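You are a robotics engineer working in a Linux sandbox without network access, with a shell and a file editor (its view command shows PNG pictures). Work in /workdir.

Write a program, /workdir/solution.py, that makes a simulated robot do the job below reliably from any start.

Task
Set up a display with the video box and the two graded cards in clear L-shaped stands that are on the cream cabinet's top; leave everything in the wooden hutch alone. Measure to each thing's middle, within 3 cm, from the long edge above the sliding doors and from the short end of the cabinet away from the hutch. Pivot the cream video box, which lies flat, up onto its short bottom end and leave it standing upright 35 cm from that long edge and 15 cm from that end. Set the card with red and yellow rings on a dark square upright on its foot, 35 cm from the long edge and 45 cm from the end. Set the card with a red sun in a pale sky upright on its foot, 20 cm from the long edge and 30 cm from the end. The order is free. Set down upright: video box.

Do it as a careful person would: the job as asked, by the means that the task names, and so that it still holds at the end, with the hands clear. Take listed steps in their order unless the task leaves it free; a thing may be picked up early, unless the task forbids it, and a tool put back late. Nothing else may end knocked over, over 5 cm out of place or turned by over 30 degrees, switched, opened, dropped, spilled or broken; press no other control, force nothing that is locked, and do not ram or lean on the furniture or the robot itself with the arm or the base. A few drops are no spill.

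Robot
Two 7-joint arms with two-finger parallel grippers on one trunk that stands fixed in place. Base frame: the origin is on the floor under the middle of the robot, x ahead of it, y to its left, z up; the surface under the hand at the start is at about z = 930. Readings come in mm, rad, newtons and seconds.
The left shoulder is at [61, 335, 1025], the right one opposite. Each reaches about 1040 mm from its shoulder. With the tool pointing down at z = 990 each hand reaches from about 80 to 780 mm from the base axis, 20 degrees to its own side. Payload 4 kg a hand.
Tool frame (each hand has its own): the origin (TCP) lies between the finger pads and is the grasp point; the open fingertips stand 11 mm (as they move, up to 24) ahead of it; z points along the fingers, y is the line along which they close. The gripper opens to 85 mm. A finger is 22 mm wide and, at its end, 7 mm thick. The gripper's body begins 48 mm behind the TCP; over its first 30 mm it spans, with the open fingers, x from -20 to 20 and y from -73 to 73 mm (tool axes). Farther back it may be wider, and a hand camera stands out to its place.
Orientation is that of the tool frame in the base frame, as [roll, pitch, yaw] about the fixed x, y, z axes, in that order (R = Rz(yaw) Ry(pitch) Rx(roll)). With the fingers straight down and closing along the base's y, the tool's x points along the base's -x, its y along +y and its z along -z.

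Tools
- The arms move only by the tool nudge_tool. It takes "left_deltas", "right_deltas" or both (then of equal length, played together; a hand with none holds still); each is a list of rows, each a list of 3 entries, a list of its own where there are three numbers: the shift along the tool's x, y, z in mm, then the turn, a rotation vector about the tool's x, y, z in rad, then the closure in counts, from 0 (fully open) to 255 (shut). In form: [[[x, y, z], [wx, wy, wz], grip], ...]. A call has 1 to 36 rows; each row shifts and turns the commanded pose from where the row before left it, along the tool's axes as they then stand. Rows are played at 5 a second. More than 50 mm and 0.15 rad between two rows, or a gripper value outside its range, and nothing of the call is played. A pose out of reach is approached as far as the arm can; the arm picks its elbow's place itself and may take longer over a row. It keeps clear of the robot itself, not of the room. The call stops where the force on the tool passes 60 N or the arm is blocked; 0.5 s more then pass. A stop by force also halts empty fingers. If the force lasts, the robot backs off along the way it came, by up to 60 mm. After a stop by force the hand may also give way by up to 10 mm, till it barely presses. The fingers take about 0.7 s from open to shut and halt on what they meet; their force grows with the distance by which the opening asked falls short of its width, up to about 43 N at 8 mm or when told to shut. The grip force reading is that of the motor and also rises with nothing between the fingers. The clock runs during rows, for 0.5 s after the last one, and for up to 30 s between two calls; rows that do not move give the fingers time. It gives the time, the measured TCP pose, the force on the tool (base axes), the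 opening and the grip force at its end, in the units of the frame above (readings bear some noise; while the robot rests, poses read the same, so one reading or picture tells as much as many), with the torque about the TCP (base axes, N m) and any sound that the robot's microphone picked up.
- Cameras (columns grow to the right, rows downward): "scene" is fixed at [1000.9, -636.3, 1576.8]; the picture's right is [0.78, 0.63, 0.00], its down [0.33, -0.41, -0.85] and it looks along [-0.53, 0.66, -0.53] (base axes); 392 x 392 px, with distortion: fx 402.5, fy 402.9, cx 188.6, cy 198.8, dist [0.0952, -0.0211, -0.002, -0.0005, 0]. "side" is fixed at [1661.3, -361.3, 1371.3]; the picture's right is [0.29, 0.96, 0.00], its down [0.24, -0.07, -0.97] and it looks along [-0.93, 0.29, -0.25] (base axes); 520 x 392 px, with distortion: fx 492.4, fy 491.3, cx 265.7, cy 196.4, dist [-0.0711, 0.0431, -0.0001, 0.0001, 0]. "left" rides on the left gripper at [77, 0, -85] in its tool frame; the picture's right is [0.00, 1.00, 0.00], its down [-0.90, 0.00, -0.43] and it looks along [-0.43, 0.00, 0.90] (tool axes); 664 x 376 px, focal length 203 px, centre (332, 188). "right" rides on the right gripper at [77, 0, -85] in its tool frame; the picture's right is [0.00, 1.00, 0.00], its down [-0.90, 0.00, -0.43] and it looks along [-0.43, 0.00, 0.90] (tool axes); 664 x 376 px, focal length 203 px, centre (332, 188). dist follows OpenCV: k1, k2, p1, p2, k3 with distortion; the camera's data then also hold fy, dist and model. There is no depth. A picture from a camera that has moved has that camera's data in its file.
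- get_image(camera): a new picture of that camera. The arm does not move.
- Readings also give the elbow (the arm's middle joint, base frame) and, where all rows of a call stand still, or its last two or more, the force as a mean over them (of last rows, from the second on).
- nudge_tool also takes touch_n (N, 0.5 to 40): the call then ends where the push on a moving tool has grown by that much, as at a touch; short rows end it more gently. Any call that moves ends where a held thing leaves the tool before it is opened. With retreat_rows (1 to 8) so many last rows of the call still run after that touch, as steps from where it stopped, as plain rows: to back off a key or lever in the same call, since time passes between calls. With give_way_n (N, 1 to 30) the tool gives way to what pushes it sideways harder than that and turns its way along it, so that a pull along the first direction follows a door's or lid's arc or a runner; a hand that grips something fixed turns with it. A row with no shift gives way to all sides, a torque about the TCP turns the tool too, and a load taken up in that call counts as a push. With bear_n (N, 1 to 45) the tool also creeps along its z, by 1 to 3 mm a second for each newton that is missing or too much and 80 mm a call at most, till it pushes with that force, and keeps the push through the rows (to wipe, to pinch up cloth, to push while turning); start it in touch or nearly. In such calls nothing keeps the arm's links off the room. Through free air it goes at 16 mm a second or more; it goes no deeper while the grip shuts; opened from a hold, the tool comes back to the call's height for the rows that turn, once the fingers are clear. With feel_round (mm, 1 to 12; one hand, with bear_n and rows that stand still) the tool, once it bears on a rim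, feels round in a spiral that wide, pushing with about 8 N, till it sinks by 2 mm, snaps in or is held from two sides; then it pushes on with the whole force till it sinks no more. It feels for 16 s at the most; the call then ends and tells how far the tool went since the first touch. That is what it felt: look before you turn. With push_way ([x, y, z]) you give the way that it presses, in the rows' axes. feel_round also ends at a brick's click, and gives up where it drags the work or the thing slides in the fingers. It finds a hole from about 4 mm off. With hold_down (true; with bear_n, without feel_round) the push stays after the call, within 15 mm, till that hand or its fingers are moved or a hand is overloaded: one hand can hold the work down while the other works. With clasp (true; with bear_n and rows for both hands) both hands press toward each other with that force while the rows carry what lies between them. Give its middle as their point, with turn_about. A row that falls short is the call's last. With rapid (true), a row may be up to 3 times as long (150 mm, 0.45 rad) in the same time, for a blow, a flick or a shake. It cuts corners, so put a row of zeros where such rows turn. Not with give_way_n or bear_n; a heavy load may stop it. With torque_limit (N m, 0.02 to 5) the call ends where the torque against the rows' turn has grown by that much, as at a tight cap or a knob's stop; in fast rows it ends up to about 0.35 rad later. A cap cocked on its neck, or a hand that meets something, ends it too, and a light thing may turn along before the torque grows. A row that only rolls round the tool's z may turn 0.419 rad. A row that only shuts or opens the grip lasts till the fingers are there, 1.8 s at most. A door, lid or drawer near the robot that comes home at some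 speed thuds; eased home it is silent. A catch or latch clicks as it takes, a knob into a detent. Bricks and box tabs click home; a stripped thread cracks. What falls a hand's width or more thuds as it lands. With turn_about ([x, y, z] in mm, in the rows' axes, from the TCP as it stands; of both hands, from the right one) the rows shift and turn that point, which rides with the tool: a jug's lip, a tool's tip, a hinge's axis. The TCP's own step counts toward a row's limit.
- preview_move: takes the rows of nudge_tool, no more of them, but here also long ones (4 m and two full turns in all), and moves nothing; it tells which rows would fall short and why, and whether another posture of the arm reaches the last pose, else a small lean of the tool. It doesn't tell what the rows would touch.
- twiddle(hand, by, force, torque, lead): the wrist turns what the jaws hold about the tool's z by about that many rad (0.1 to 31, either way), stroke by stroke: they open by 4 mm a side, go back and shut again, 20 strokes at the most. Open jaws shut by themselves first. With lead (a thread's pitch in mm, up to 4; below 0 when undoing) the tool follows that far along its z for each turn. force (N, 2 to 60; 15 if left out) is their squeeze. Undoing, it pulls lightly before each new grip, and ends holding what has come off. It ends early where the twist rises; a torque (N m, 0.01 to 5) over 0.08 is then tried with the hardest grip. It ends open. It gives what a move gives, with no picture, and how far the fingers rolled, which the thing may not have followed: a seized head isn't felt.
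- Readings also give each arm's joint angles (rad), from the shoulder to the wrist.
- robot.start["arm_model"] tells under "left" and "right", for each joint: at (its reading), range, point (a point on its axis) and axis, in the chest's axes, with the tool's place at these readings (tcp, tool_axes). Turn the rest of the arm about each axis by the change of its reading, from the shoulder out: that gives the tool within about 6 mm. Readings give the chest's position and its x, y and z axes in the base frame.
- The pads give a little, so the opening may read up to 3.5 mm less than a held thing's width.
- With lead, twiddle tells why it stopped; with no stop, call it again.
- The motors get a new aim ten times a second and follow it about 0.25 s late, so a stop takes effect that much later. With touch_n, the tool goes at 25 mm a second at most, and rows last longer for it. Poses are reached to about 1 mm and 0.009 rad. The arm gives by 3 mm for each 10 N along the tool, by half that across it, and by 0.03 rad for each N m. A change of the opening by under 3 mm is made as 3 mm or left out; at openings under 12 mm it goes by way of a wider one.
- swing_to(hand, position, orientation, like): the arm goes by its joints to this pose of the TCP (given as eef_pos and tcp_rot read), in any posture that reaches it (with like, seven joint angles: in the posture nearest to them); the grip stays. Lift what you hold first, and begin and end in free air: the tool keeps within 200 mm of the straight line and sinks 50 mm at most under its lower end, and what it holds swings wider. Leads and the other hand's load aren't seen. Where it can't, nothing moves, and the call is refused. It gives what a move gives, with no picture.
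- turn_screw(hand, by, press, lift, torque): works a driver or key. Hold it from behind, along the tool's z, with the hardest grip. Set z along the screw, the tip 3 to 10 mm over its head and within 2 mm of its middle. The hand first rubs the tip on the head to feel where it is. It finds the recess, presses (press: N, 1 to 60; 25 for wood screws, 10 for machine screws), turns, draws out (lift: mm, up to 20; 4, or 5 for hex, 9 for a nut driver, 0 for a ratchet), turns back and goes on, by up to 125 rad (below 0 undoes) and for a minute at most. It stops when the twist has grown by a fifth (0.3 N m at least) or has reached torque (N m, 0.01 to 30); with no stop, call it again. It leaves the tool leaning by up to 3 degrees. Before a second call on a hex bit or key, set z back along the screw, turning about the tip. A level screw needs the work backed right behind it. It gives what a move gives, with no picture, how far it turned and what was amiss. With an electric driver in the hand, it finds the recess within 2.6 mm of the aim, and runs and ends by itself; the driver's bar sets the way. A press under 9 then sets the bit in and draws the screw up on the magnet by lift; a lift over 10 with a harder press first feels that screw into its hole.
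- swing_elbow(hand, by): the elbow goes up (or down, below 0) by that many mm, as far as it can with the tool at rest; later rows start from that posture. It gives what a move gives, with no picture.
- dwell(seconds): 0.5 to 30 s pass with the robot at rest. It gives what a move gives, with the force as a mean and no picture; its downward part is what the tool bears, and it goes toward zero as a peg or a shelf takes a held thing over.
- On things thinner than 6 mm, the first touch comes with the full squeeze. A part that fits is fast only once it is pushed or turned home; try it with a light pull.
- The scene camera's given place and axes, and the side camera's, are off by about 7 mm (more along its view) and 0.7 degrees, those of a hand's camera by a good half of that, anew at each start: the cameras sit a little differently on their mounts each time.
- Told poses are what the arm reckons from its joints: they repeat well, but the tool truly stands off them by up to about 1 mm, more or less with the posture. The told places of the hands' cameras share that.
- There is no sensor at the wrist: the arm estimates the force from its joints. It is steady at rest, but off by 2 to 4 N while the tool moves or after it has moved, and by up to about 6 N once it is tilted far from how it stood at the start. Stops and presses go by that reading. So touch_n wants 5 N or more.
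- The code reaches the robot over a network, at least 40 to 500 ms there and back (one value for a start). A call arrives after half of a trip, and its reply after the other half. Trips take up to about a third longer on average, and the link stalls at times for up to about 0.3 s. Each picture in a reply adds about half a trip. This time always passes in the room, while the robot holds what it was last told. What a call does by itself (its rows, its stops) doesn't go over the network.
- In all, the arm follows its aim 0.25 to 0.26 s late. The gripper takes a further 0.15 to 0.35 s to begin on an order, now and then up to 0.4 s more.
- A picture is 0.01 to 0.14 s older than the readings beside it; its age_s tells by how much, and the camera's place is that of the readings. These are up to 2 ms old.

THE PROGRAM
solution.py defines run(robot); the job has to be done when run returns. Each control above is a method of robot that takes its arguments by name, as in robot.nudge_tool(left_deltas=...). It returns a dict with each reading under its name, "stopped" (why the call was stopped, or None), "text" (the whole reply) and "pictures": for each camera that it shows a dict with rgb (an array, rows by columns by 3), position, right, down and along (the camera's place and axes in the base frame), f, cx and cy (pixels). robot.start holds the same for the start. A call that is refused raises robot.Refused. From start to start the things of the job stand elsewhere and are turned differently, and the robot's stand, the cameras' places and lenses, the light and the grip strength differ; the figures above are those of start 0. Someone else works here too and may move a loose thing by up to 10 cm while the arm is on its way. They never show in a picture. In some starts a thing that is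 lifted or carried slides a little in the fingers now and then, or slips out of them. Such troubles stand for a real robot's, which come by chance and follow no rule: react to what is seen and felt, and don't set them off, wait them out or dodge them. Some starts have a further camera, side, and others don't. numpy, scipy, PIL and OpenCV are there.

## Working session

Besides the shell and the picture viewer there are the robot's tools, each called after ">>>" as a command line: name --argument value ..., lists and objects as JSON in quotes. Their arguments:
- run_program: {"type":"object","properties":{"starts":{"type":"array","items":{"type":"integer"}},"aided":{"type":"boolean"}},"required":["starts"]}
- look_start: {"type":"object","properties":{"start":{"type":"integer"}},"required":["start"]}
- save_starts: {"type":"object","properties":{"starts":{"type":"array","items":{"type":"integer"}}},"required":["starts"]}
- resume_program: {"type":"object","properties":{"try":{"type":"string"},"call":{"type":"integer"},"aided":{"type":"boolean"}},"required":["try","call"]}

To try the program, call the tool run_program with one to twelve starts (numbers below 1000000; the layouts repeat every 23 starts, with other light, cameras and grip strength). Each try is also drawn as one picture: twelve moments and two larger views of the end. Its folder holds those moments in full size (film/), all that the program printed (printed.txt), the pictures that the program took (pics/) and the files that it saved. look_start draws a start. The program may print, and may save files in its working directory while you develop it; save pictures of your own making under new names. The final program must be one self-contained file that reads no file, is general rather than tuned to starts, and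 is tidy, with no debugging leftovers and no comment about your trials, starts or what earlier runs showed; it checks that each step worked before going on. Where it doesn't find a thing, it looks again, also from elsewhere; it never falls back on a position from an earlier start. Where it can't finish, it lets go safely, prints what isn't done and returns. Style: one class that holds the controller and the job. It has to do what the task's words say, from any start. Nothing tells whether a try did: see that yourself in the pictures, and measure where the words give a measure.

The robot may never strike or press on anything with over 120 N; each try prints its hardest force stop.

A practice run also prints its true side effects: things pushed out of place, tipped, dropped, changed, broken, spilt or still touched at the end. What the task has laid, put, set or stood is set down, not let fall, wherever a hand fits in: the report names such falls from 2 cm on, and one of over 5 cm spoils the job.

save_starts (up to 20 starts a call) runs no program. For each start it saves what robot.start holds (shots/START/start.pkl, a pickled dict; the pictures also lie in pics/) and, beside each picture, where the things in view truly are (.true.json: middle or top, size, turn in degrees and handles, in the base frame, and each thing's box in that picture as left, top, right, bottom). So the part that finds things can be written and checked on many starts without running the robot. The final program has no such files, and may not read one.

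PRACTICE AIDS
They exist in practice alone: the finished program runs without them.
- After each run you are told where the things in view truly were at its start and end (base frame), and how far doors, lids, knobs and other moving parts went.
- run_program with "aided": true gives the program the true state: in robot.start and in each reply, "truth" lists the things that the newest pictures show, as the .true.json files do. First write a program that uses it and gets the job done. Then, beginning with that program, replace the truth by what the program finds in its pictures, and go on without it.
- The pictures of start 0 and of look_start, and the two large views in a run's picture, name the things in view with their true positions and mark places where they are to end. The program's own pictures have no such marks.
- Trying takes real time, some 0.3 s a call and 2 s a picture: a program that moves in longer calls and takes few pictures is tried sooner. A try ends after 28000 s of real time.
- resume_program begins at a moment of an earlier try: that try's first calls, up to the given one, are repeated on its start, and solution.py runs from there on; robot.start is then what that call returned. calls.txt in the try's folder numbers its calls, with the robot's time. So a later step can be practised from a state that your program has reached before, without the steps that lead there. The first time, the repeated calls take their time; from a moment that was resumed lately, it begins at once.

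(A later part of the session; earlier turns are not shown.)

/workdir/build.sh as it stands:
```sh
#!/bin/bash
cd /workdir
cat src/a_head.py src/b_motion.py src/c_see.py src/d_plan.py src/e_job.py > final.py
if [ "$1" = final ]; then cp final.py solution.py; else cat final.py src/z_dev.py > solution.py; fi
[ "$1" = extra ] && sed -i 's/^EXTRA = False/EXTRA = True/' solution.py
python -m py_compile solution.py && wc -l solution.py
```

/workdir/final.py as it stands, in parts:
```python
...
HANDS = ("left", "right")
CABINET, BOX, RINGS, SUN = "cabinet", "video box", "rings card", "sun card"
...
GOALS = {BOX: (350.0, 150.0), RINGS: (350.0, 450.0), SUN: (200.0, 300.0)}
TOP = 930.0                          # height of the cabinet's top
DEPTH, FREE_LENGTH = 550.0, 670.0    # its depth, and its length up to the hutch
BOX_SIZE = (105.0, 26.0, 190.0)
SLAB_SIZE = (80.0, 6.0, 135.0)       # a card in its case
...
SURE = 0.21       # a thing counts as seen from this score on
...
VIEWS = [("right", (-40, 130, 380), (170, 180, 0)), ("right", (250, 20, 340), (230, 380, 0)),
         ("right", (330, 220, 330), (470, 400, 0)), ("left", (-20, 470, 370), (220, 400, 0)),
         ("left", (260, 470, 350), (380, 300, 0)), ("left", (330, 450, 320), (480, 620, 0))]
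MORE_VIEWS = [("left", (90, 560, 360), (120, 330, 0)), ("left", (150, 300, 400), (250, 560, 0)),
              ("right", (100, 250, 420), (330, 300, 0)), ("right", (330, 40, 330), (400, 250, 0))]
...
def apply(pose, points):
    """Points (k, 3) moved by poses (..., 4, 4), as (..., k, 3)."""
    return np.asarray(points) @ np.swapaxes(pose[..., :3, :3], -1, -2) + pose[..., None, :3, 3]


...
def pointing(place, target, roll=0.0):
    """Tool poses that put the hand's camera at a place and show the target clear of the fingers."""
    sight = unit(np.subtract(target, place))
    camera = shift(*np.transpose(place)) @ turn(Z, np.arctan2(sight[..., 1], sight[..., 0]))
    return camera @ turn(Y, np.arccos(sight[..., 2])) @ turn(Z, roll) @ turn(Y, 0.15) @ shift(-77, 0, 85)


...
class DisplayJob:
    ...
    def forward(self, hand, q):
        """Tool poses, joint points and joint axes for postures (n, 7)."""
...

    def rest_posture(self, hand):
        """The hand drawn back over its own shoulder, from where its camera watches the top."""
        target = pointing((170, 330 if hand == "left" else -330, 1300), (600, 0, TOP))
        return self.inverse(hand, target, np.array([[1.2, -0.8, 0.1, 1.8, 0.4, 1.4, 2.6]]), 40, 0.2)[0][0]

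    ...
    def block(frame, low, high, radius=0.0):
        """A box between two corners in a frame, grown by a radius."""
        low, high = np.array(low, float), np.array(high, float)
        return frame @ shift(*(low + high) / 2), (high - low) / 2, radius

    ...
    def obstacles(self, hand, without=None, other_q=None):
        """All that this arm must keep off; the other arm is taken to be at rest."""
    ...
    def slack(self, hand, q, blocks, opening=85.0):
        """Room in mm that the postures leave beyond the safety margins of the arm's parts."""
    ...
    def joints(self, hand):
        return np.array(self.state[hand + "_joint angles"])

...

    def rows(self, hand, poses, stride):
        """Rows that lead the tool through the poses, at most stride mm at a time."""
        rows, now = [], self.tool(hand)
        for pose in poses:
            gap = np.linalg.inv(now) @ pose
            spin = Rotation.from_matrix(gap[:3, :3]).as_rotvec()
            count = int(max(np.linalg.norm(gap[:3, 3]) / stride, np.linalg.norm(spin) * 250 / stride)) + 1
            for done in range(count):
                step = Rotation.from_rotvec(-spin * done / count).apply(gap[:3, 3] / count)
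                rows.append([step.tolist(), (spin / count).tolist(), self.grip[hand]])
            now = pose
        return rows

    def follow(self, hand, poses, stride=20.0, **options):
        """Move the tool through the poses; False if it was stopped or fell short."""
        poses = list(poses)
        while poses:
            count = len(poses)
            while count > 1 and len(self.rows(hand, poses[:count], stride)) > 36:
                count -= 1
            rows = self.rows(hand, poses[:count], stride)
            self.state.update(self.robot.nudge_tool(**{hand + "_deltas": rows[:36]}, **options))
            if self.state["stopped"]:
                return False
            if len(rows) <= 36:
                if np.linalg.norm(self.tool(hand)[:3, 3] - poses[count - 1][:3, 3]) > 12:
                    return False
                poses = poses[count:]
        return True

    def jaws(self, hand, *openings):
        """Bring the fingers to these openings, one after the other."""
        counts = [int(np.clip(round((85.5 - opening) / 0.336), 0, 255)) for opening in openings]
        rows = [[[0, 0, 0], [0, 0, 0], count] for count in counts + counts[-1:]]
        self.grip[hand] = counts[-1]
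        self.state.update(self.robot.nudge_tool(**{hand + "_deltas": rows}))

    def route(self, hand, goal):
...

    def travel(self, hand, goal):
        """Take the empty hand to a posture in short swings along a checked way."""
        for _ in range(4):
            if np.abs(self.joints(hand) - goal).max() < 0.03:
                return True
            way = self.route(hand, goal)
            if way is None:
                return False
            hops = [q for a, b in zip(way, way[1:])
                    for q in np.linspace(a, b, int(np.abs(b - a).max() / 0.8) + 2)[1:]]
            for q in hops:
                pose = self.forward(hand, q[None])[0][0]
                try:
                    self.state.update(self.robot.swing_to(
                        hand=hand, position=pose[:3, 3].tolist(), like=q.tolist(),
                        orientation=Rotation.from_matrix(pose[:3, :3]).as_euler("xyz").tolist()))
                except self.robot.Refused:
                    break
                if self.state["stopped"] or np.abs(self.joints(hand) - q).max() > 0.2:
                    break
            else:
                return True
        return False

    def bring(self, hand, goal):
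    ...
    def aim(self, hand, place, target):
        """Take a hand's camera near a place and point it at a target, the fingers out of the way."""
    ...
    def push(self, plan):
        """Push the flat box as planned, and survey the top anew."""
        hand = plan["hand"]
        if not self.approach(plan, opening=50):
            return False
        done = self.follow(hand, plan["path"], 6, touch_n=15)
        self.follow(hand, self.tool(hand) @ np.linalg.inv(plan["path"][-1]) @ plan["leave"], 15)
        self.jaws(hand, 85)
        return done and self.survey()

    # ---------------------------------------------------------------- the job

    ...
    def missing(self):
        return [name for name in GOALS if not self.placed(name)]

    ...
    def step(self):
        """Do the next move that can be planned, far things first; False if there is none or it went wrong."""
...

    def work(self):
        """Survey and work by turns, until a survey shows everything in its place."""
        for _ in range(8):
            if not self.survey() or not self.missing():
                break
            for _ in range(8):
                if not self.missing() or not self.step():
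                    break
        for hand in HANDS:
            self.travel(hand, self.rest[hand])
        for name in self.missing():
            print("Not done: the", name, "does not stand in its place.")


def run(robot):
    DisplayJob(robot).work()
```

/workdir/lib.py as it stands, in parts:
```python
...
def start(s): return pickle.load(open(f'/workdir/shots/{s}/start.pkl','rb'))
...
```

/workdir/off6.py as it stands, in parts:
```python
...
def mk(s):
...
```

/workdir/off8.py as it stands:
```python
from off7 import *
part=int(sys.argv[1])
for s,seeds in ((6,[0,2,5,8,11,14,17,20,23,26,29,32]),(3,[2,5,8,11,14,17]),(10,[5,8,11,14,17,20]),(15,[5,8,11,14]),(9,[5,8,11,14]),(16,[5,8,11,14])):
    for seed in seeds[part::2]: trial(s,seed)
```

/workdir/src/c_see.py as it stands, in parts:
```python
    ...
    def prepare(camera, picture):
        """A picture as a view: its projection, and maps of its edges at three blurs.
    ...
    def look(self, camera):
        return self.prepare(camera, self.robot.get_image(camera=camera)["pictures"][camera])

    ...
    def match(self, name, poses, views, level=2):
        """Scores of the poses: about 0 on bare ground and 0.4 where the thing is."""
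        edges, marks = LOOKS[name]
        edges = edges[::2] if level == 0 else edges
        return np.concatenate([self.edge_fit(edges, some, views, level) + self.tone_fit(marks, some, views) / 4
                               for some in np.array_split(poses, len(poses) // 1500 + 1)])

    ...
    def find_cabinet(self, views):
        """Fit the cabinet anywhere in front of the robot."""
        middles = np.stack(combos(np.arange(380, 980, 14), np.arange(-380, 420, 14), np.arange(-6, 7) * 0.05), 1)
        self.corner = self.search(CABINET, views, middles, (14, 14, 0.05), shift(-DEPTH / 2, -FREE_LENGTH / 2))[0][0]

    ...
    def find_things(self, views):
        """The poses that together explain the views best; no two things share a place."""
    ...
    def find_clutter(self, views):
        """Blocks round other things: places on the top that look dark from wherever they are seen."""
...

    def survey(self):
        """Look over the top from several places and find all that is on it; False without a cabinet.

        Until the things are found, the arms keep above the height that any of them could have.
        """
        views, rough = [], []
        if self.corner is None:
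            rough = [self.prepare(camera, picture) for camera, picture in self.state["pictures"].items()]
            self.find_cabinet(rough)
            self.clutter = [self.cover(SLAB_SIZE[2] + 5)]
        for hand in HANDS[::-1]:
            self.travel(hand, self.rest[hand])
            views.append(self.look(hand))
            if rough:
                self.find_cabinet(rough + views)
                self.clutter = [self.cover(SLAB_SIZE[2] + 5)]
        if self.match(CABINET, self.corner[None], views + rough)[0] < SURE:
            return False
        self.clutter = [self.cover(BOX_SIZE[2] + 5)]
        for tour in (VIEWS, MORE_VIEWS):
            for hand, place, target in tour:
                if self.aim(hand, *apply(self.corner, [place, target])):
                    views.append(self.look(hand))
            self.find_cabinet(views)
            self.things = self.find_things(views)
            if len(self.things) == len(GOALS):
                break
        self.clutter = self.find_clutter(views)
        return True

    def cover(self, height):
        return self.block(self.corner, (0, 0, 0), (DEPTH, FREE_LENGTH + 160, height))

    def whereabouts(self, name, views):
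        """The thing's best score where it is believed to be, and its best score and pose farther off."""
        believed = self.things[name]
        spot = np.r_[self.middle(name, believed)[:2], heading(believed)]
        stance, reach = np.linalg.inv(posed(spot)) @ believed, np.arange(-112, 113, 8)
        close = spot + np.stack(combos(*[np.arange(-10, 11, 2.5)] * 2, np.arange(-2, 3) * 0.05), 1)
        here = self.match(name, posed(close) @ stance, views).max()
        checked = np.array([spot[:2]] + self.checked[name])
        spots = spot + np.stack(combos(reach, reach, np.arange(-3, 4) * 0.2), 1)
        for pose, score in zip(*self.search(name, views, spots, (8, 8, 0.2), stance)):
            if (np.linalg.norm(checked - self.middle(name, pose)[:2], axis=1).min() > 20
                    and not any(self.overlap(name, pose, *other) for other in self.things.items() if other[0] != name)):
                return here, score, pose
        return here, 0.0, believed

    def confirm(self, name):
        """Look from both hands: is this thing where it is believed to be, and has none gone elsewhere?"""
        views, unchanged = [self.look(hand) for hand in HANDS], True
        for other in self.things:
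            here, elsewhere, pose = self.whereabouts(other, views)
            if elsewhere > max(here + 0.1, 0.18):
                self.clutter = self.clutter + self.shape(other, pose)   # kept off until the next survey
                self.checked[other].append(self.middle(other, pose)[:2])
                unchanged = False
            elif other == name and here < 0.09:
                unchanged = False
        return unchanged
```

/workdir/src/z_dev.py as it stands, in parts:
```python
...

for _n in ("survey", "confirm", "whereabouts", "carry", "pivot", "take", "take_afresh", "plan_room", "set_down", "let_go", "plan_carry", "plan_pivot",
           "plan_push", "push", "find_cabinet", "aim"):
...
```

```bash
cd /workdir && cp -r src src_v2 && python - <<'E'
def sub(p,old,new):
    s=open(p).read(); assert s.count(old)==1,(p,old); open(p,'w').write(s.replace(old,new))
p='src/b_motion.py'
sub(p,'''    def rest_posture(self, hand):
        """The hand drawn back over its own shoulder, from where its camera watches the top."""
        target = pointing((170, 330 if hand == "left" else -330, 1300), (600, 0, TOP))
''','''    def rest_posture(self, hand, higher=0.0):
        """The hand drawn back over its own shoulder, from where its camera watches the top."""
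        target = pointing((170, 330 if hand == "left" else -330, 1300 + higher), (600, 0, TOP))
''')
sub(p,'''    def rows(self, hand, poses, stride):''','''    def command(self, control, **arguments):
        """Use one of the robot's controls and keep its readings; False if it was refused or stopped."""
        try:
            self.state.update(control(**arguments))
        except self.robot.Refused:
            return False
        return not self.state["stopped"]

    def rows(self, hand, poses, stride):''')
sub(p,'''            self.state.update(self.robot.nudge_tool(**{hand + "_deltas": rows[:36]}, **options))
            if self.state["stopped"]:
                return False
''','''            if not self.command(self.robot.nudge_tool, **{hand + "_deltas": rows[:36]}, **options):
                return False
''')
sub(p,'''        self.state.update(self.robot.nudge_tool(**{hand + "_deltas": rows}))
''','''        self.command(self.robot.nudge_tool, **{hand + "_deltas": rows})
''')
sub(p,'''            for q in hops:
                pose = self.forward(hand, q[None])[0][0]
                try:
                    self.state.update(self.robot.swing_to(
                        hand=hand, position=pose[:3, 3].tolist(), like=q.tolist(),
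                        orientation=Rotation.from_matrix(pose[:3, :3]).as_euler("xyz").tolist()))
                except self.robot.Refused:
                    break
                if self.state["stopped"] or np.abs(self.joints(hand) - q).max() > 0.2:
                    break
            else:
                return True
        return False
''','''            if all(self.swing(hand, q) for q in hops):
                return True
        return False
''')
sub(p,'''    def travel(self, hand, goal):''','''    def swing(self, hand, q):
        """Go by the joints to a posture nearby; False if the arm did not get there."""
        pose = self.forward(hand, q[None])[0][0]
        orientation = Rotation.from_matrix(pose[:3, :3]).as_euler("xyz")
        return (self.command(self.robot.swing_to, hand=hand, position=pose[:3, 3].tolist(),
                             orientation=orientation.tolist(), like=q.tolist())
                and np.abs(self.joints(hand) - q).max() < 0.2)

    def travel(self, hand, goal):''')
p='src/c_see.py'
s=open(p).read()
old=s[s.index('    def survey(self):'):s.index('    def cover(self')]
new='''    def cover(self, height):
        """A block over the whole top that stands for things whose places are not known."""
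        return self.block(self.corner, (0, 0, 0), (DEPTH, FREE_LENGTH + 160, height))

    def get_bearings(self):
        """Find the cabinet from the start and with the hands drawn back, if need be from higher up."""
        views = [self.prepare(camera, picture) for camera, picture in self.robot.start["pictures"].items()]
        self.find_cabinet(views)
        for higher in (0, 80, 160):
            for hand in HANDS[::-1]:
                self.clutter = [self.cover(SLAB_SIZE[2] + 5)]
                self.travel(hand, self.rest_posture(hand, higher))
                views.append(self.look(hand))
                self.find_cabinet(views)
            if self.match(CABINET, self.corner[None], views)[0] > SURE:
                return True
        return False

    def survey(self):
        """Look over the top from several places, and from more if need be, and find all that is on it."""
        views = []
        for hand in HANDS[::-1]:
            self.travel(hand, self.rest[hand])
            views.append(self.look(hand))
        self.clutter = [self.cover(BOX_SIZE[2] + 5)]
        for tour in (VIEWS, MORE_VIEWS):
            for hand, place, target in tour:
                if self.aim(hand, *apply(self.corner, [place, target])):
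                    views.append(self.look(hand))
            self.find_cabinet(views)
            self.things = self.find_things(views)
            if len(self.things) == len(GOALS):
                break
        self.clutter = self.find_clutter(views)

'''
s=s.replace(old,new)
s=s.replace('''    def cover(self, height):
        return self.block(self.corner, (0, 0, 0), (DEPTH, FREE_LENGTH + 160, height))

''','')
open(p,'w').write(s)
p='src/e_job.py'
sub(p,'''        """Push the flat box as planned, and survey the top anew."""''','''        """Push the flat box as planned; True once it is seen lying where it was to go."""''')
sub(p,'''        return done and self.survey()
''','''        self.survey()
        return done and BOX in self.things
''')
s=open(p).read()
old=s[s.index('    def work(self):'):s.index('def run(robot)')]
new='''    def work(self):
        """Survey and work by turns, until a survey shows everything in its place."""
        if not self.get_bearings():
            print("Not done: the cabinet was not found, so nothing was moved.")
            return
        for _ in range(8):
            self.survey()
            if not self.missing():
                break
            for _ in range(8):
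                if not self.missing() or not self.step():
                    break
        for hand in HANDS:
            self.travel(hand, self.rest[hand])
        for name in self.missing():
            print("Not done: the", name, "does not stand in its place." if name in self.things else "was not found.")


'''
s=s.replace(old,new)
s=s.replace('''        """Push the flat box as planned; True once it is seen lying where it was to go."""''','''        """Push the flat box as planned, and survey the top anew."""''')
s=s.replace('''        return done and BOX in self.things
''','''        return done
''')
open(p,'w').write(s)
sub('src/z_dev.py','for _n in ("survey",','for _n in ("get_bearings", "survey",')
E
./build.sh; awk 'length>120{print FILENAME": "FNR": "length}' final.py; cat off6.py | head -40
cat > t16.py <<'E'
from off6 import *
for s in range(0,23,3):
    j=mk(s); j.things={}; j.clutter=[j.cover(140)]
    print(s,[ (h,hi,round(float(j.slack(h,j.rest_posture(h,hi)[None],j.obstacles(h))[0])), j.forward(h,j.rest_posture(h,hi)[None])[0][0][:3,3].round().tolist()) for h in HANDS for hi in (0,80,160)])
E
python t16.py
```

```text
1151 solution.py
# offline: rest postures, routes from the start, survey views
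exec(open('final.py').read())
from lib import start,truth
import time
class R: pass
def mk(s):
    r=R(); r.start=start(s); j=DisplayJob(r); tr=truth(s)
    b=[t for t in tr if t['name']=='video box'][0]; j.corner=shift(b['centre'][0]-60,b['centre'][1]-180,TOP)
    j.things[BOX]=shift(*b['centre'][:2],TOP)@turn(Z,np.radians(b['yaw']))@FLAT
    cs=sorted([t for t in tr if 'card' in t['name']],key=lambda t:t['centre'][0])
    for n,c in zip((RINGS,SUN),cs): j.things[n]=shift(*c['centre'][:2],TOP)@turn(Z,np.radians(c['yaw']))
    def travel(hand,goal):
        if np.abs(j.joints(hand)-goal).max()<0.03: return True
        w=j.route(hand,goal)
        if w is None: print('NO ROUTE',hand,end=' '); return False
        j.state[hand+'_joint angles']=goal; j.ways.append(len(w)); return True
    j.travel=travel; j.ways=[]
    return j
if __name__=='__main__':
  for s in (0,3,6,9):
    j=mk(s); j.things={}; j.clutter=[j.cover(140)]
    print(s,[j.rest[h].round(2) for h in HANDS],[j.slack(h,j.rest[h][None],j.obstacles(h)) for h in HANDS])
    for h in HANDS[::-1]: j.travel(h,j.rest[h])
    j.clutter=[j.cover(195)]
    for hand,place,target in VIEWS+MORE_VIEWS:
        ok=j.aim(hand,*apply(j.corner,[place,target]))
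        cam=apply(j.forward(hand,j.joints(hand)[None])[0][0],[[77,0,-85]])[0]
        print(ok,(cam-j.corner[:3,3]-place).round(),end=' ')
    print(j.ways)
0 [('left', 0, 121, [261.0, 260.0, 1299.0]), ('left', 80, 118, [260.0, 261.0, 1368.0]), ('left', 160, 118, [262.0, 250.0, 1418.0]), ('right', 0, 137, [261.0, -260.0, 1299.0]), ('right', 80, 148, [260.0, -261.0, 1368.0]), ('right', 160, 147, [262.0, -250.0, 1418.0])]
3 [('left', 0, 136, [261.0, 260.0, 1299.0]), ('left', 80, 130, [260.0, 261.0, 1368.0]), ('left', 160, 132, [262.0, 250.0, 1418.0]), ('right', 0, 137, [261.0, -260.0, 1299.0]), ('right', 80, 148, [260.0, -261.0, 1368.0]), ('right', 160, 147, [262.0, -250.0, 1418.0])]
6 [('left', 0, 137, [261.0, 260.0, 1299.0]), ('left', 80, 148, [260.0, 261.0, 1368.0]), ('left', 160, 147, [262.0, 250.0, 1418.0]), ('right', 0, 137, [261.0, -260.0, 1299.0]), ('right', 80, 148, [260.0, -261.0, 1368.0]), ('right', 160, 147, [262.0, -250.0, 1418.0])]
9 [('left', 0, 137, [261.0, 260.0, 1299.0]), ('left', 80, 148, [260.0, 261.0, 1368.0]), ('left', 160, 147, [262.0, 250.0, 1418.0]), ('right', 0, 137, [261.0, -260.0, 1299.0]), ('right', 80, 148, [260.0, -261.0, 1368.0]), ('right', 160, 147, [262.0, -250.0, 1418.0])]
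12 [('left', 0, 136, [261.0, 260.0, 1299.0]), ('left', 80, 130, [260.0, 261.0, 1368.0]), ('left', 160, 132, [262.0, 250.0, 1418.0]), ('right', 0, 137, [261.0, -260.0, 1299.0]), ('right', 80, 148, [260.0, -261.0, 1368.0]), ('right', 160, 147, [262.0, -250.0, 1418.0])]
15 [('left', 0, 137, [261.0, 260.0, 1299.0]), ('left', 80, 148, [260.0, 261.0, 1368.0]), ('left', 160, 147, [262.0, 250.0, 1418.0]), ('right', 0, 137, [261.0, -260.0, 1299.0]), ('right', 80, 148, [260.0, -261.0, 1368.0]), ('right', 160, 147, [262.0, -250.0, 1418.0])]
18 [('left', 0, 137, [261.0, 260.0, 1299.0]), ('left', 80, 148, [260.0, 261.0, 1368.0]), ('left', 160, 147, [262.0, 250.0, 1418.0]), ('right', 0, 137, [261.0, -260.0, 1299.0]), ('right', 80, 148, [260.0, -261.0, 1368.0]), ('right', 160, 147, [262.0, -250.0, 1418.0])]
21 [('left', 0, 136, [261.0, 260.0, 1299.0]), ('left', 80, 130, [260.0, 261.0, 1368.0]), ('left', 160, 132, [262.0, 250.0, 1418.0]), ('right', 0, 137, [261.0, -260.0, 1299.0]), ('right', 80, 148, [260.0, -261.0, 1368.0]), ('right', 160, 147, [262.0, -250.0, 1418.0])]
```

```bash
cd /workdir && python - <<'E'
def sub(p,old,new):
    s=open(p).read(); assert s.count(old)==1,(p,old); open(p,'w').write(s.replace(old,new))
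sub('src/b_motion.py','''            if all(self.swing(hand, q) for q in hops):
                return True
        return False
''','''            if all(self.swing(hand, q) for q in hops):
                return True
            if self.state["stopped"]:   # something is in the way
                break
        return False
''')
E
./build.sh; grep -h STOP runs/*/trace.txt | sed 's/[0-9]\+/N/g' | cut -c1-90 | sort | uniq -c; grep -h refused runs/*/trace.txt | cut -c1-200 | sort | uniq -c
export OMP_NUM_THREADS=1 OPENBLAS_NUM_THREADS=1; (timeout 560 python off7.py 0 0 3 > o0.txt 2>&1 & timeout 560 python off7.py 1 0 3 > o1.txt 2>&1; wait); cat o0.txt o1.txt
```

```text
1153 solution.py
      7    STOP N nudge_tool stopped in row N (left hand): the force on the tool changed by as muc
     18    STOP N nudge_tool stopped in row N (right hand): the force on the tool changed by as mu
0 0 [ 300 -350]  pivr3.3 vidr0.5 sunr0.6 rinl0.4  5s
2 0 [ 300 -350]  pivr3.3 vidr0.5 sunr0.7 rinr1.0  4s
4 0 [ 300 -350]  pivr3.3 vidr0.5 sunr0.9 rinl0.5  4s
6 0 [ 400 -250]  pivr2.1 vidr0.7 sunl5.0/sk66 rinr2.1/sk14  7s
8 0 [ 350 -300]  pivr2.5 vidr0.5 sunr1.3 rinl0.6  4s
10 0 [ 350 -300]  pivr2.5 vidr0.5 sunl3.4/sk49 rinl0.7  4s
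12 0 [ 300 -300]  pivr3.7 vidr0.5 sunl0.9 rinl0.5  3s
14 0 [ 350 -350]  pivr2.4 vidr0.7 sunr1.7 rinl0.5  4s
16 0 [ 350 -350]  pivr2.4 vidr0.7 rinl0.5 sunl2.4/sk14  4s
18 0 [ 350 -350]  pivr2.4 vidr0.7 sunl1.1 rinl0.4  4s
20 0 [ 300 -300]  pivr3.7 vidr0.5 sunr1.2 rinl0.6  4s
22 0 [ 300 -350]  pivr3.3 vidr0.5 sunl0.5 rinl0.7  4s
0 3 [ 300 -350] vide->[ 59. 268.] pivr4.0 vidr0.4 sunr0.6 rinl0.4  3s
2 3 [ 300 -350] vide->[65. 95.] pivl2.4 vidr0.8 sunr0.7 rinr1.0  3s
4 3 [ 300 -350] vide->[ 88. 222.] pushr0.4 pivr4.0 vidr0.5 sunr0.9 rinl0.6  4s
6 3 [ 400 -250] vide->[121. 203.] pushr0.7 pivr1.2 vidr0.7 sunl5.0/sk66 rinr2.1/sk14  7s
8 3 [ 350 -300] vide->[127. 122.] pushr0.5 pivr1.7 vidr0.7 sunr1.3 rinl0.9  4s
10 3 [ 350 -300] vide->[ 34. 123.] pivr1.8 vidr0.7 sunl3.4/sk49 rinl0.6  3s
12 3 [ 300 -300] vide->[137. 190.] pushr0.5 pivr3.1 vidr0.6 sunl0.9 rinl0.6  5s
14 3 [ 350 -350] vide->[136. 140.] pushr0.5 pivl1.5 vidr0.9 sunr1.7 rinl0.5  6s
16 3 [ 350 -350] vide->[113. 179.] pushr0.4 pivr1.7 vidr0.5 rinl0.6 sunl1.8/sk14  6s
18 3 [ 350 -350] vide->[145. 157.] pushr0.5 pivr1.4 vidr0.7 sunl1.1 rinl0.4  5s
20 3 [ 300 -300] vide->[ 93. 102.] pushr0.5 pivl2.5 vidl0.8 sunr3.0/sk26 rinl0.6  6s
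22 3 [ 300 -350] vide->[ 33. 249.] pivr3.7 vidr0.4 sunl0.5 rinl0.8  4s
1 0 [ 350 -300]  pivr2.5 vidr0.5 sunr1.4 rinl0.5  4s
3 0 [ 300 -300]  pivr3.7 vidr0.5 sunl4.9/sk49 rinl0.5  4s
5 0 [ 350 -350]  pivr2.4 vidr0.7 sunr0.9 rinr1.0  4s
7 0 [ 300 -350]  pivr3.3 vidr0.5 rinr1.1 sunl0.8  2s
9 0 [ 400 -300]  pivr2.1 vidr0.6 sunl2.4 rinl0.7  5s
11 0 [ 300 -350]  pivr3.3 vidr0.5 sunl0.5 rinl0.4  4s
13 0 [ 350 -300]  pivr2.5 vidr0.5 sunr1.9 rinl0.4  4s
15 0 [ 400 -250]  pivr2.1 vidr0.7 sunl1.7 rinl0.4  5s
17 0 [ 300 -300]  pivr3.7 vidr0.5 sunr0.9 rinl0.3  3s
19 0 [ 300 -300]  pivr3.7 vidr0.5 sunl0.8 rinl0.7  3s
21 0 [ 300 -300]  pivr3.7 vidr0.5 rinl0.3 sunl1.7  2s
1 3 [ 350 -300] vide->[144. 138.] pushr0.4 pivl2.1 vidr0.8 sunl3.8/sk26 rinl0.4  4s
3 3 [ 300 -300] vide->[ 76. 249.] pushr0.3 pivr3.6 vidr0.5 sunl4.9/sk49 rinl0.5  4s
5 3 [ 350 -350] vide->[41. 97.] pivl0.7 vidr1.1 sunr0.9 rinr1.0  4s
7 3 [ 300 -350] vide->[110. 145.] pushr0.5 pivl2.0 vidr1.0 rinr1.1 sunl0.8  4s
9 3 [ 400 -300] vide->[ 66. 233.] pivr3.1 vidr0.5 sunl2.4 rinl0.7  4s
11 3 [ 300 -350] vide->[106. 243.] pushr0.4 pivr3.0 vidr0.6 sunl0.5 rinl0.4  5s
13 3 [ 350 -300] vide->[126. 232.] pushr0.4 pivr2.2 vidr0.6 sunr2.0 rinl0.5  6s
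15 3 [ 400 -250] vide->[81. 88.] pushr0.4 pivr1.2 vidr0.7 sunl1.5 rinl0.4  7s
17 3 [ 300 -300] vide->[115. 156.] pushr0.5 pivl6.0 vidr0.8 sunr0.9 rinl0.3  5s
19 3 [ 300 -300] vide->[ 82. 271.] pushr0.4 pivr3.3 vidl0.5 sunl0.8 rinl0.7  3s
21 3 [ 300 -300] vide->[ 48. 103.] pivr3.0 vidr0.6 rinl0.3 sunl1.9  3s
```

```bash
cd /workdir && export OMP_NUM_THREADS=1 OPENBLAS_NUM_THREADS=1; (timeout 570 python off7.py 0 1 2 4 5 6 9 12 > o0.txt 2>&1 & timeout 570 python off7.py 1 1 2 4 5 6 9 12 > o1.txt 2>&1; wait); cat o0.txt o1.txt | wc -l; cat o0.txt o1.txt | grep -E 'FAIL|aside| - |NO|Error|Trace'
```

```text
161
```

```bash
cd /workdir && export OMP_NUM_THREADS=1 OPENBLAS_NUM_THREADS=1; (timeout 570 python off8.py 0 > o0.txt 2>&1 & timeout 570 python off8.py 1 > o1.txt 2>&1; wait); cat o0.txt o1.txt | wc -l; cat o0.txt o1.txt | grep -E 'FAIL|aside| - |NO|Error|Trace|sk[4-9]'
```

```text
36
6 0 [ 400 -250]  pivr2.1 vidr0.7 sunl5.0/sk66 rinr2.1/sk14  10s
6 5 [ 400 -250] sun ->[434. 581.] pivr2.1 vidr0.7 sunl5.3/sk57 rinr2.1/sk14  8s
6 11 [ 400 -250] sun ->[476. 422.] pivr2.1 vidr0.7 sunl5.2/sk57 rinl3.5/sk49  9s
6 17 [ 400 -250] sun ->[425. 471.] pivr2.1 vidr0.7 sunl4.4/sk66 rinr2.5/sk14  11s
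6 23 [ 400 -250] sun ->[513. 496.] pivr2.1 vidr0.7 sunl5.8/sk66 rinr2.5/sk14  8s
6 29 [ 400 -250] sun ->[439. 573.] pivr2.1 vidr0.7 sunl5.5/sk66 rinr2.1/sk14  8s
3 8 [ 300 -300] sun ->[397. 504.] pivr3.7 vidr0.5 sunl3.9/sk49 rinl0.4  7s
3 14 [ 300 -300] sun ->[425. 561.] pivr3.7 vidr0.5 sunl4.9/sk66 rinl0.4  7s
6 2 [ 400 -250] sun ->[501. 462.] pivr2.1 vidr0.7 sunl5.0/sk57 rinl3.9/sk49  10s
6 8 [ 400 -250] sun ->[399. 531.] pivr2.1 vidr0.7 sunl4.8/sk57 rinr2.1/sk14  10s
6 14 [ 400 -250] sun ->[509. 591.] pivr2.1 vidr0.7 sunl5.9/sk66 rinr2.6/sk26  10s
6 20 [ 400 -250] sun ->[510. 459.] pivr2.1 vidr0.7 sunl5.4/sk66 rinl3.4/sk49  12s
6 26 [ 400 -250] sun ->[411. 489.] pivr2.1 vidr0.7 sunl4.7/sk57 rinr2.1/sk14  7s
6 32 [ 400 -250] sun ->[517. 564.] pivr2.1 vidr0.7 sunl5.9/sk66 rinr2.6/sk26  9s
3 5 [ 300 -300] sun ->[416. 558.] pivr3.7 vidr0.5 sunr5.4/sk57 rinl0.5  7s
3 11 [ 300 -300] sun ->[404. 511.] pivr3.7 vidr0.5 sunl4.0/sk49 rinl0.6  7s
3 17 [ 300 -300] sun ->[474. 587.] pivr3.7 vidr0.5 sunl5.8/sk66 rinl0.4  8s
10 14 [ 350 -300] sun ->[466. 411.] pivr2.5 vidr0.5 sunr4.3/sk57 rinl0.6  12s
10 20 [ 350 -300] sun ->[419. 411.] pivr2.5 vidr0.5 sunr3.7/sk49 rinl0.6  8s
```

>>> run_program --starts '[121,118,135,136,137,134]' --aided false

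```text
start 121: the program ran to its end; ended at 390 s after 163 calls; force stops 0; side effects: none; picture: runs/013_start121/film.png
truly, at the start (base frame, mm): video box middle [460.0, -70.0, 943.0], turned -90.0 degrees; cream cabinet top top [675.0, 30.0, 930.0], turned -90.0 degrees; graded trading card middle [619.0, 212.0, 999.0], turned -87.0 degrees; graded trading card middle [856.0, 265.0, 999.0], turned -72.0 degrees; paperback book middle [538.0, 523.0, 1064.0], turned 0.0 degrees; paperback book middle [543.0, 546.0, 1064.0], turned 0.0 degrees
truly, at the end (base frame, mm): video box middle [753.0, -94.0, 1025.0], turned -10.0 degrees; cream cabinet top top [675.0, 30.0, 930.0], turned -90.0 degrees; graded trading card middle [750.0, 203.0, 999.0], turned -142.0 degrees; graded trading card middle [595.0, 53.0, 999.0], turned -158.0 degrees; paperback book middle [538.0, 523.0, 1064.0], turned 0.0 degrees

start 118: the program ran to its end; ended at 410 s after 146 calls; force stops 0; side effects: none; picture: runs/013_start118/film.png
truly, at the start (base frame, mm): video box middle [360.0, -120.0, 943.0], turned -90.0 degrees; cream cabinet top top [575.0, -20.0, 930.0], turned -90.0 degrees; graded trading card middle [382.0, 129.0, 999.0], turned 157.0 degrees; graded trading card middle [769.0, 225.0, 999.0], turned -47.0 degrees; paperback book middle [438.0, 473.0, 1064.0], turned 0.0 degrees; paperback book middle [443.0, 496.0, 1064.0], turned 0.0 degrees; paperback book middle [442.0, 519.0, 1064.0], turned 0.0 degrees; paperback book middle [436.0, 543.0, 1064.0], turned 0.0 degrees; compact disc case middle [460.0, 550.0, 1280.0], turned -91.0 degrees; compact disc case middle [460.0, 550.0, 1291.0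], turned -87.0 degrees; compact disc case middle [460.0, 550.0, 1301.0], turned -92.0 degrees; paperback book middle [439.0, 568.0, 1064.0], turned 0.0 degrees; compact disc case middle [460.0, 550.0, 1311.0], turned -93.0 degrees; paperback book middle [437.0, 591.0, 1064.0], turned 0.0 degrees; paperback book middle [440.0, 616.0, 1064.0], turned 0.0 degrees; paperback book middle [442.0, 639.0, 1064.0], turned 0.0 degrees
truly, at the end (base frame, mm): video box middle [647.0, -140.0, 1025.0], turned -10.0 degrees; cream cabinet top top [575.0, -20.0, 930.0], turned -90.0 degrees; graded trading card middle [652.0, 156.0, 999.0], turned 151.0 degrees; graded trading card middle [507.0, 6.0, 999.0], turned 3.0 degrees; compact disc case middle [460.0, 550.0, 1301.0], turned -92.0 degrees; compact disc case middle [460.0, 550.0, 1291.0], turned -87.0 degrees; compact disc case middle [460.0, 550.0, 1311.0], turned -93.0 degrees; compact disc case middle [460.0, 550.0, 1280.0], turned -91.0 degrees; paperback book middle [438.0, 473.0, 1064.0], turned 0.0 degrees; paperback book middle [443.0, 496.0, 1064.0], turned 0.0 degrees; paperback book middle [442.0, 519.0, 1064.0], turned 0.0 degrees; paperback book middle [436.0, 543.0, 1064.0], turned 0.0 degrees; paperback book middle [439.0, 568.0, 1064.0], turned 0.0 degrees; paperback book middle [437.0, 591.0, 1064.0], turned 0.0 degrees

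start 135: the program ran to its end; ended at 497 s after 205 calls; force stops 0; side effects: none; picture: runs/013_start135/film.png
truly, at the start (base frame, mm): video box middle [360.0, -120.0, 943.0], turned -90.0 degrees; cream cabinet top top [575.0, -20.0, 930.0], turned -90.0 degrees; graded trading card middle [544.0, 120.0, 999.0], turned 145.0 degrees; graded trading card middle [704.0, 11.0, 999.0], turned -159.0 degrees; paperback book middle [438.0, 473.0, 1064.0], turned 0.0 degrees; paperback book middle [443.0, 496.0, 1064.0], turned 0.0 degrees; paperback book middle [442.0, 519.0, 1064.0], turned 0.0 degrees; paperback book middle [436.0, 543.0, 1064.0], turned 0.0 degrees; paperback book middle [439.0, 568.0, 1064.0], turned 0.0 degrees; compact disc case middle [460.0, 550.0, 1280.0], turned -91.0 degrees; compact disc case middle [460.0, 550.0, 1291.0], turned -87.0 degrees; compact disc case middle [460.0, 550.0, 1301.0], turned -92.0 degrees; paperback book middle [437.0, 591.0, 1064.0], turned 0.0 degrees; compact disc case middle [460.0, 550.0, 1311.0], turned -93.0 degrees; trinket box middle [756.0, 280.0, 960.0], turned 0.0 degrees; paperback book middle [440.0, 616.0, 1064.0], turned 0.0 degrees
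truly, at the end (base frame, mm): video box middle [643.0, -143.0, 1025.0], turned -29.0 degrees; cream cabinet top top [575.0, -20.0, 930.0], turned -90.0 degrees; graded trading card middle [656.0, 148.0, 999.0], turned 143.0 degrees; graded trading card middle [502.0, 2.0, 999.0], turned 120.0 degrees; compact disc case middle [460.0, 550.0, 1301.0], turned -92.0 degrees; compact disc case middle [460.0, 550.0, 1291.0], turned -87.0 degrees; compact disc case middle [460.0, 550.0, 1311.0], turned -93.0 degrees; compact disc case middle [460.0, 550.0, 1280.0], turned -91.0 degrees; paperback book middle [438.0, 473.0, 1064.0], turned 0.0 degrees; paperback book middle [443.0, 496.0, 1064.0], turned 0.0 degrees; paperback book middle [442.0, 519.0, 1064.0], turned 0.0 degrees; paperback book middle [436.0, 543.0, 1064.0], turned 0.0 degrees; paperback book middle [439.0, 568.0, 1064.0], turned 0.0 degrees; paperback book middle [437.0, 591.0, 1064.0], turned 0.0 degrees

start 136: the program ran to its end; ended at 512 s after 190 calls; force stops 0; side effects: none; picture: runs/013_start136/film.png
truly, at the start (base frame, mm): video box middle [360.0, -120.0, 943.0], turned -90.0 degrees; cream cabinet top top [575.0, -20.0, 930.0], turned -90.0 degrees; graded trading card middle [521.0, 91.0, 999.0], turned 33.0 degrees; graded trading card middle [721.0, 9.0, 999.0], turned -63.0 degrees; paperback book middle [442.0, 519.0, 1064.0], turned 0.0 degrees; paperback book middle [436.0, 543.0, 1064.0], turned 0.0 degrees; paperback book middle [439.0, 568.0, 1064.0], turned 0.0 degrees; compact disc case middle [460.0, 550.0, 1280.0], turned -91.0 degrees; compact disc case middle [460.0, 550.0, 1291.0], turned -87.0 degrees; compact disc case middle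 [460.0, 550.0, 1301.0], turned -92.0 degrees; compact disc case middle [460.0, 550.0, 1311.0], turned -93.0 degrees; paperback book middle [437.0, 591.0, 1064.0], turned 0.0 degrees
truly, at the end (base frame, mm): video box middle [649.0, -147.0, 1025.0], turned -30.0 degrees; cream cabinet top top [575.0, -20.0, 930.0], turned -90.0 degrees; graded trading card middle [652.0, 153.0, 999.0], turned 34.0 degrees; graded trading card middle [503.0, -1.0, 999.0], turned -42.0 degrees; compact disc case middle [460.0, 550.0, 1301.0], turned -92.0 degrees; compact disc case middle [460.0, 550.0, 1291.0], turned -87.0 degrees; compact disc case middle [460.0, 550.0, 1311.0], turned -93.0 degrees; compact disc case middle [460.0, 550.0, 1280.0], turned -91.0 degrees; paperback book middle [442.0, 519.0, 1064.0], turned 0.0 degrees; paperback book middle [436.0, 543.0, 1064.0], turned 0.0 degrees; paperback book middle [439.0, 568.0, 1064.0], turned 0.0 degrees; paperback book middle [437.0, 591.0, 1064.0], turned 0.0 degrees

start 137: the program ran to its end; ended at 468 s after 180 calls; force stops 0; side effects: none; picture: runs/013_start137/film.png
truly, at the start (base frame, mm): video box middle [360.0, -170.0, 943.0], turned -90.0 degrees; cream cabinet top top [575.0, -70.0, 930.0], turned -90.0 degrees; graded trading card middle [415.0, 75.0, 999.0], turned -44.0 degrees; graded trading card middle [621.0, -39.0, 999.0], turned 49.0 degrees; paperback book middle [438.0, 423.0, 1064.0], turned 0.0 degrees; paperback book middle [443.0, 446.0, 1064.0], turned 0.0 degrees; paperback book middle [442.0, 469.0, 1064.0], turned 0.0 degrees; compact disc case middle [460.0, 500.0, 1280.0], turned -91.0 degrees; compact disc case middle [460.0, 500.0,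 1291.0], turned -87.0 degrees; compact disc case middle [460.0, 500.0, 1301.0], turned -92.0 degrees; paperback book middle [436.0, 493.0, 1064.0], turned 0.0 degrees; compact disc case middle [460.0, 500.0, 1311.0], turned -93.0 degrees; paperback book middle [439.0, 518.0, 1064.0], turned 0.0 degrees; paperback book middle [437.0, 541.0, 1064.0], turned 0.0 degrees
truly, at the end (base frame, mm): video box middle [645.0, -203.0, 1025.0], turned -170.0 degrees; cream cabinet top top [575.0, -70.0, 930.0], turned -90.0 degrees; graded trading card middle [643.0, 97.0, 999.0], turned -27.0 degrees; graded trading card middle [493.0, -51.0, 999.0], turned 48.0 degrees; compact disc case middle [460.0, 500.0, 1301.0], turned -92.0 degrees; compact disc case middle [460.0, 500.0, 1291.0], turned -87.0 degrees; compact disc case middle [460.0, 500.0, 1311.0], turned -93.0 degrees; compact disc case middle [460.0, 500.0, 1280.0], turned -91.0 degrees; paperback book middle [438.0, 423.0, 1064.0], turned 0.0 degrees; paperback book middle [443.0, 446.0, 1064.0], turned 0.0 degrees; paperback book middle [442.0, 469.0, 1064.0], turned 0.0 degrees; paperback book middle [436.0, 493.0, 1064.0], turned 0.0 degrees; paperback book middle [439.0, 518.0, 1064.0], turned 0.0 degrees; paperback book middle [437.0, 541.0, 1064.0], turned 0.0 degrees; paperback book middle [440.0, 566.0, 1064.0], turned 0.0 degrees; paperback book middle [442.0, 589.0, 1064.0], turned 0.0 degrees

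start 134: the program ran to its end; ended at 457 s after 176 calls; force stops 0; side effects: none; picture: runs/013_start134/film.png
truly, at the start (base frame, mm): video box middle [360.0, -120.0, 943.0], turned -90.0 degrees; cream cabinet top top [575.0, -20.0, 930.0], turned -90.0 degrees; graded trading card middle [535.0, 110.0, 999.0], turned -10.0 degrees; graded trading card middle [598.0, -25.0, 999.0], turned -72.0 degrees; paperback book middle [438.0, 473.0, 1064.0], turned 0.0 degrees; paperback book middle [443.0, 496.0, 1064.0], turned 0.0 degrees; paperback book middle [442.0, 519.0, 1064.0], turned 0.0 degrees; paperback book middle [436.0, 543.0, 1064.0], turned 0.0 degrees; compact disc case middle [460.0, 550.0, 1280.0], turned -91.0 degrees; compact disc case middle [460.0, 550.0, 1291.0], turned -87.0 degrees; compact disc case middle [460.0, 550.0, 1301.0], turned -92.0 degrees; compact disc case middle [460.0, 550.0, 1311.0], turned -93.0 degrees; paperback book middle [439.0, 568.0, 1064.0], turned 0.0 degrees
truly, at the end (base frame, mm): video box middle [648.0, -151.0, 1025.0], turned -11.0 degrees; cream cabinet top top [575.0, -20.0, 930.0], turned -90.0 degrees; graded trading card middle [649.0, 152.0, 999.0], turned -10.0 degrees; graded trading card middle [499.0, 0.0, 999.0], turned -72.0 degrees; compact disc case middle [460.0, 550.0, 1301.0], turned -92.0 degrees; compact disc case middle [460.0, 550.0, 1291.0], turned -87.0 degrees; compact disc case middle [460.0, 550.0, 1311.0], turned -93.0 degrees; compact disc case middle [460.0, 550.0, 1280.0], turned -91.0 degrees; paperback book middle [438.0, 473.0, 1064.0], turned 0.0 degrees; paperback book middle [443.0, 496.0, 1064.0], turned 0.0 degrees; paperback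 book middle [442.0, 519.0, 1064.0], turned 0.0 degrees; paperback book middle [436.0, 543.0, 1064.0], turned 0.0 degrees; paperback book middle [439.0, 568.0, 1064.0], turned 0.0 degrees; paperback book middle [437.0, 591.0, 1064.0], turned 0.0 degrees
```

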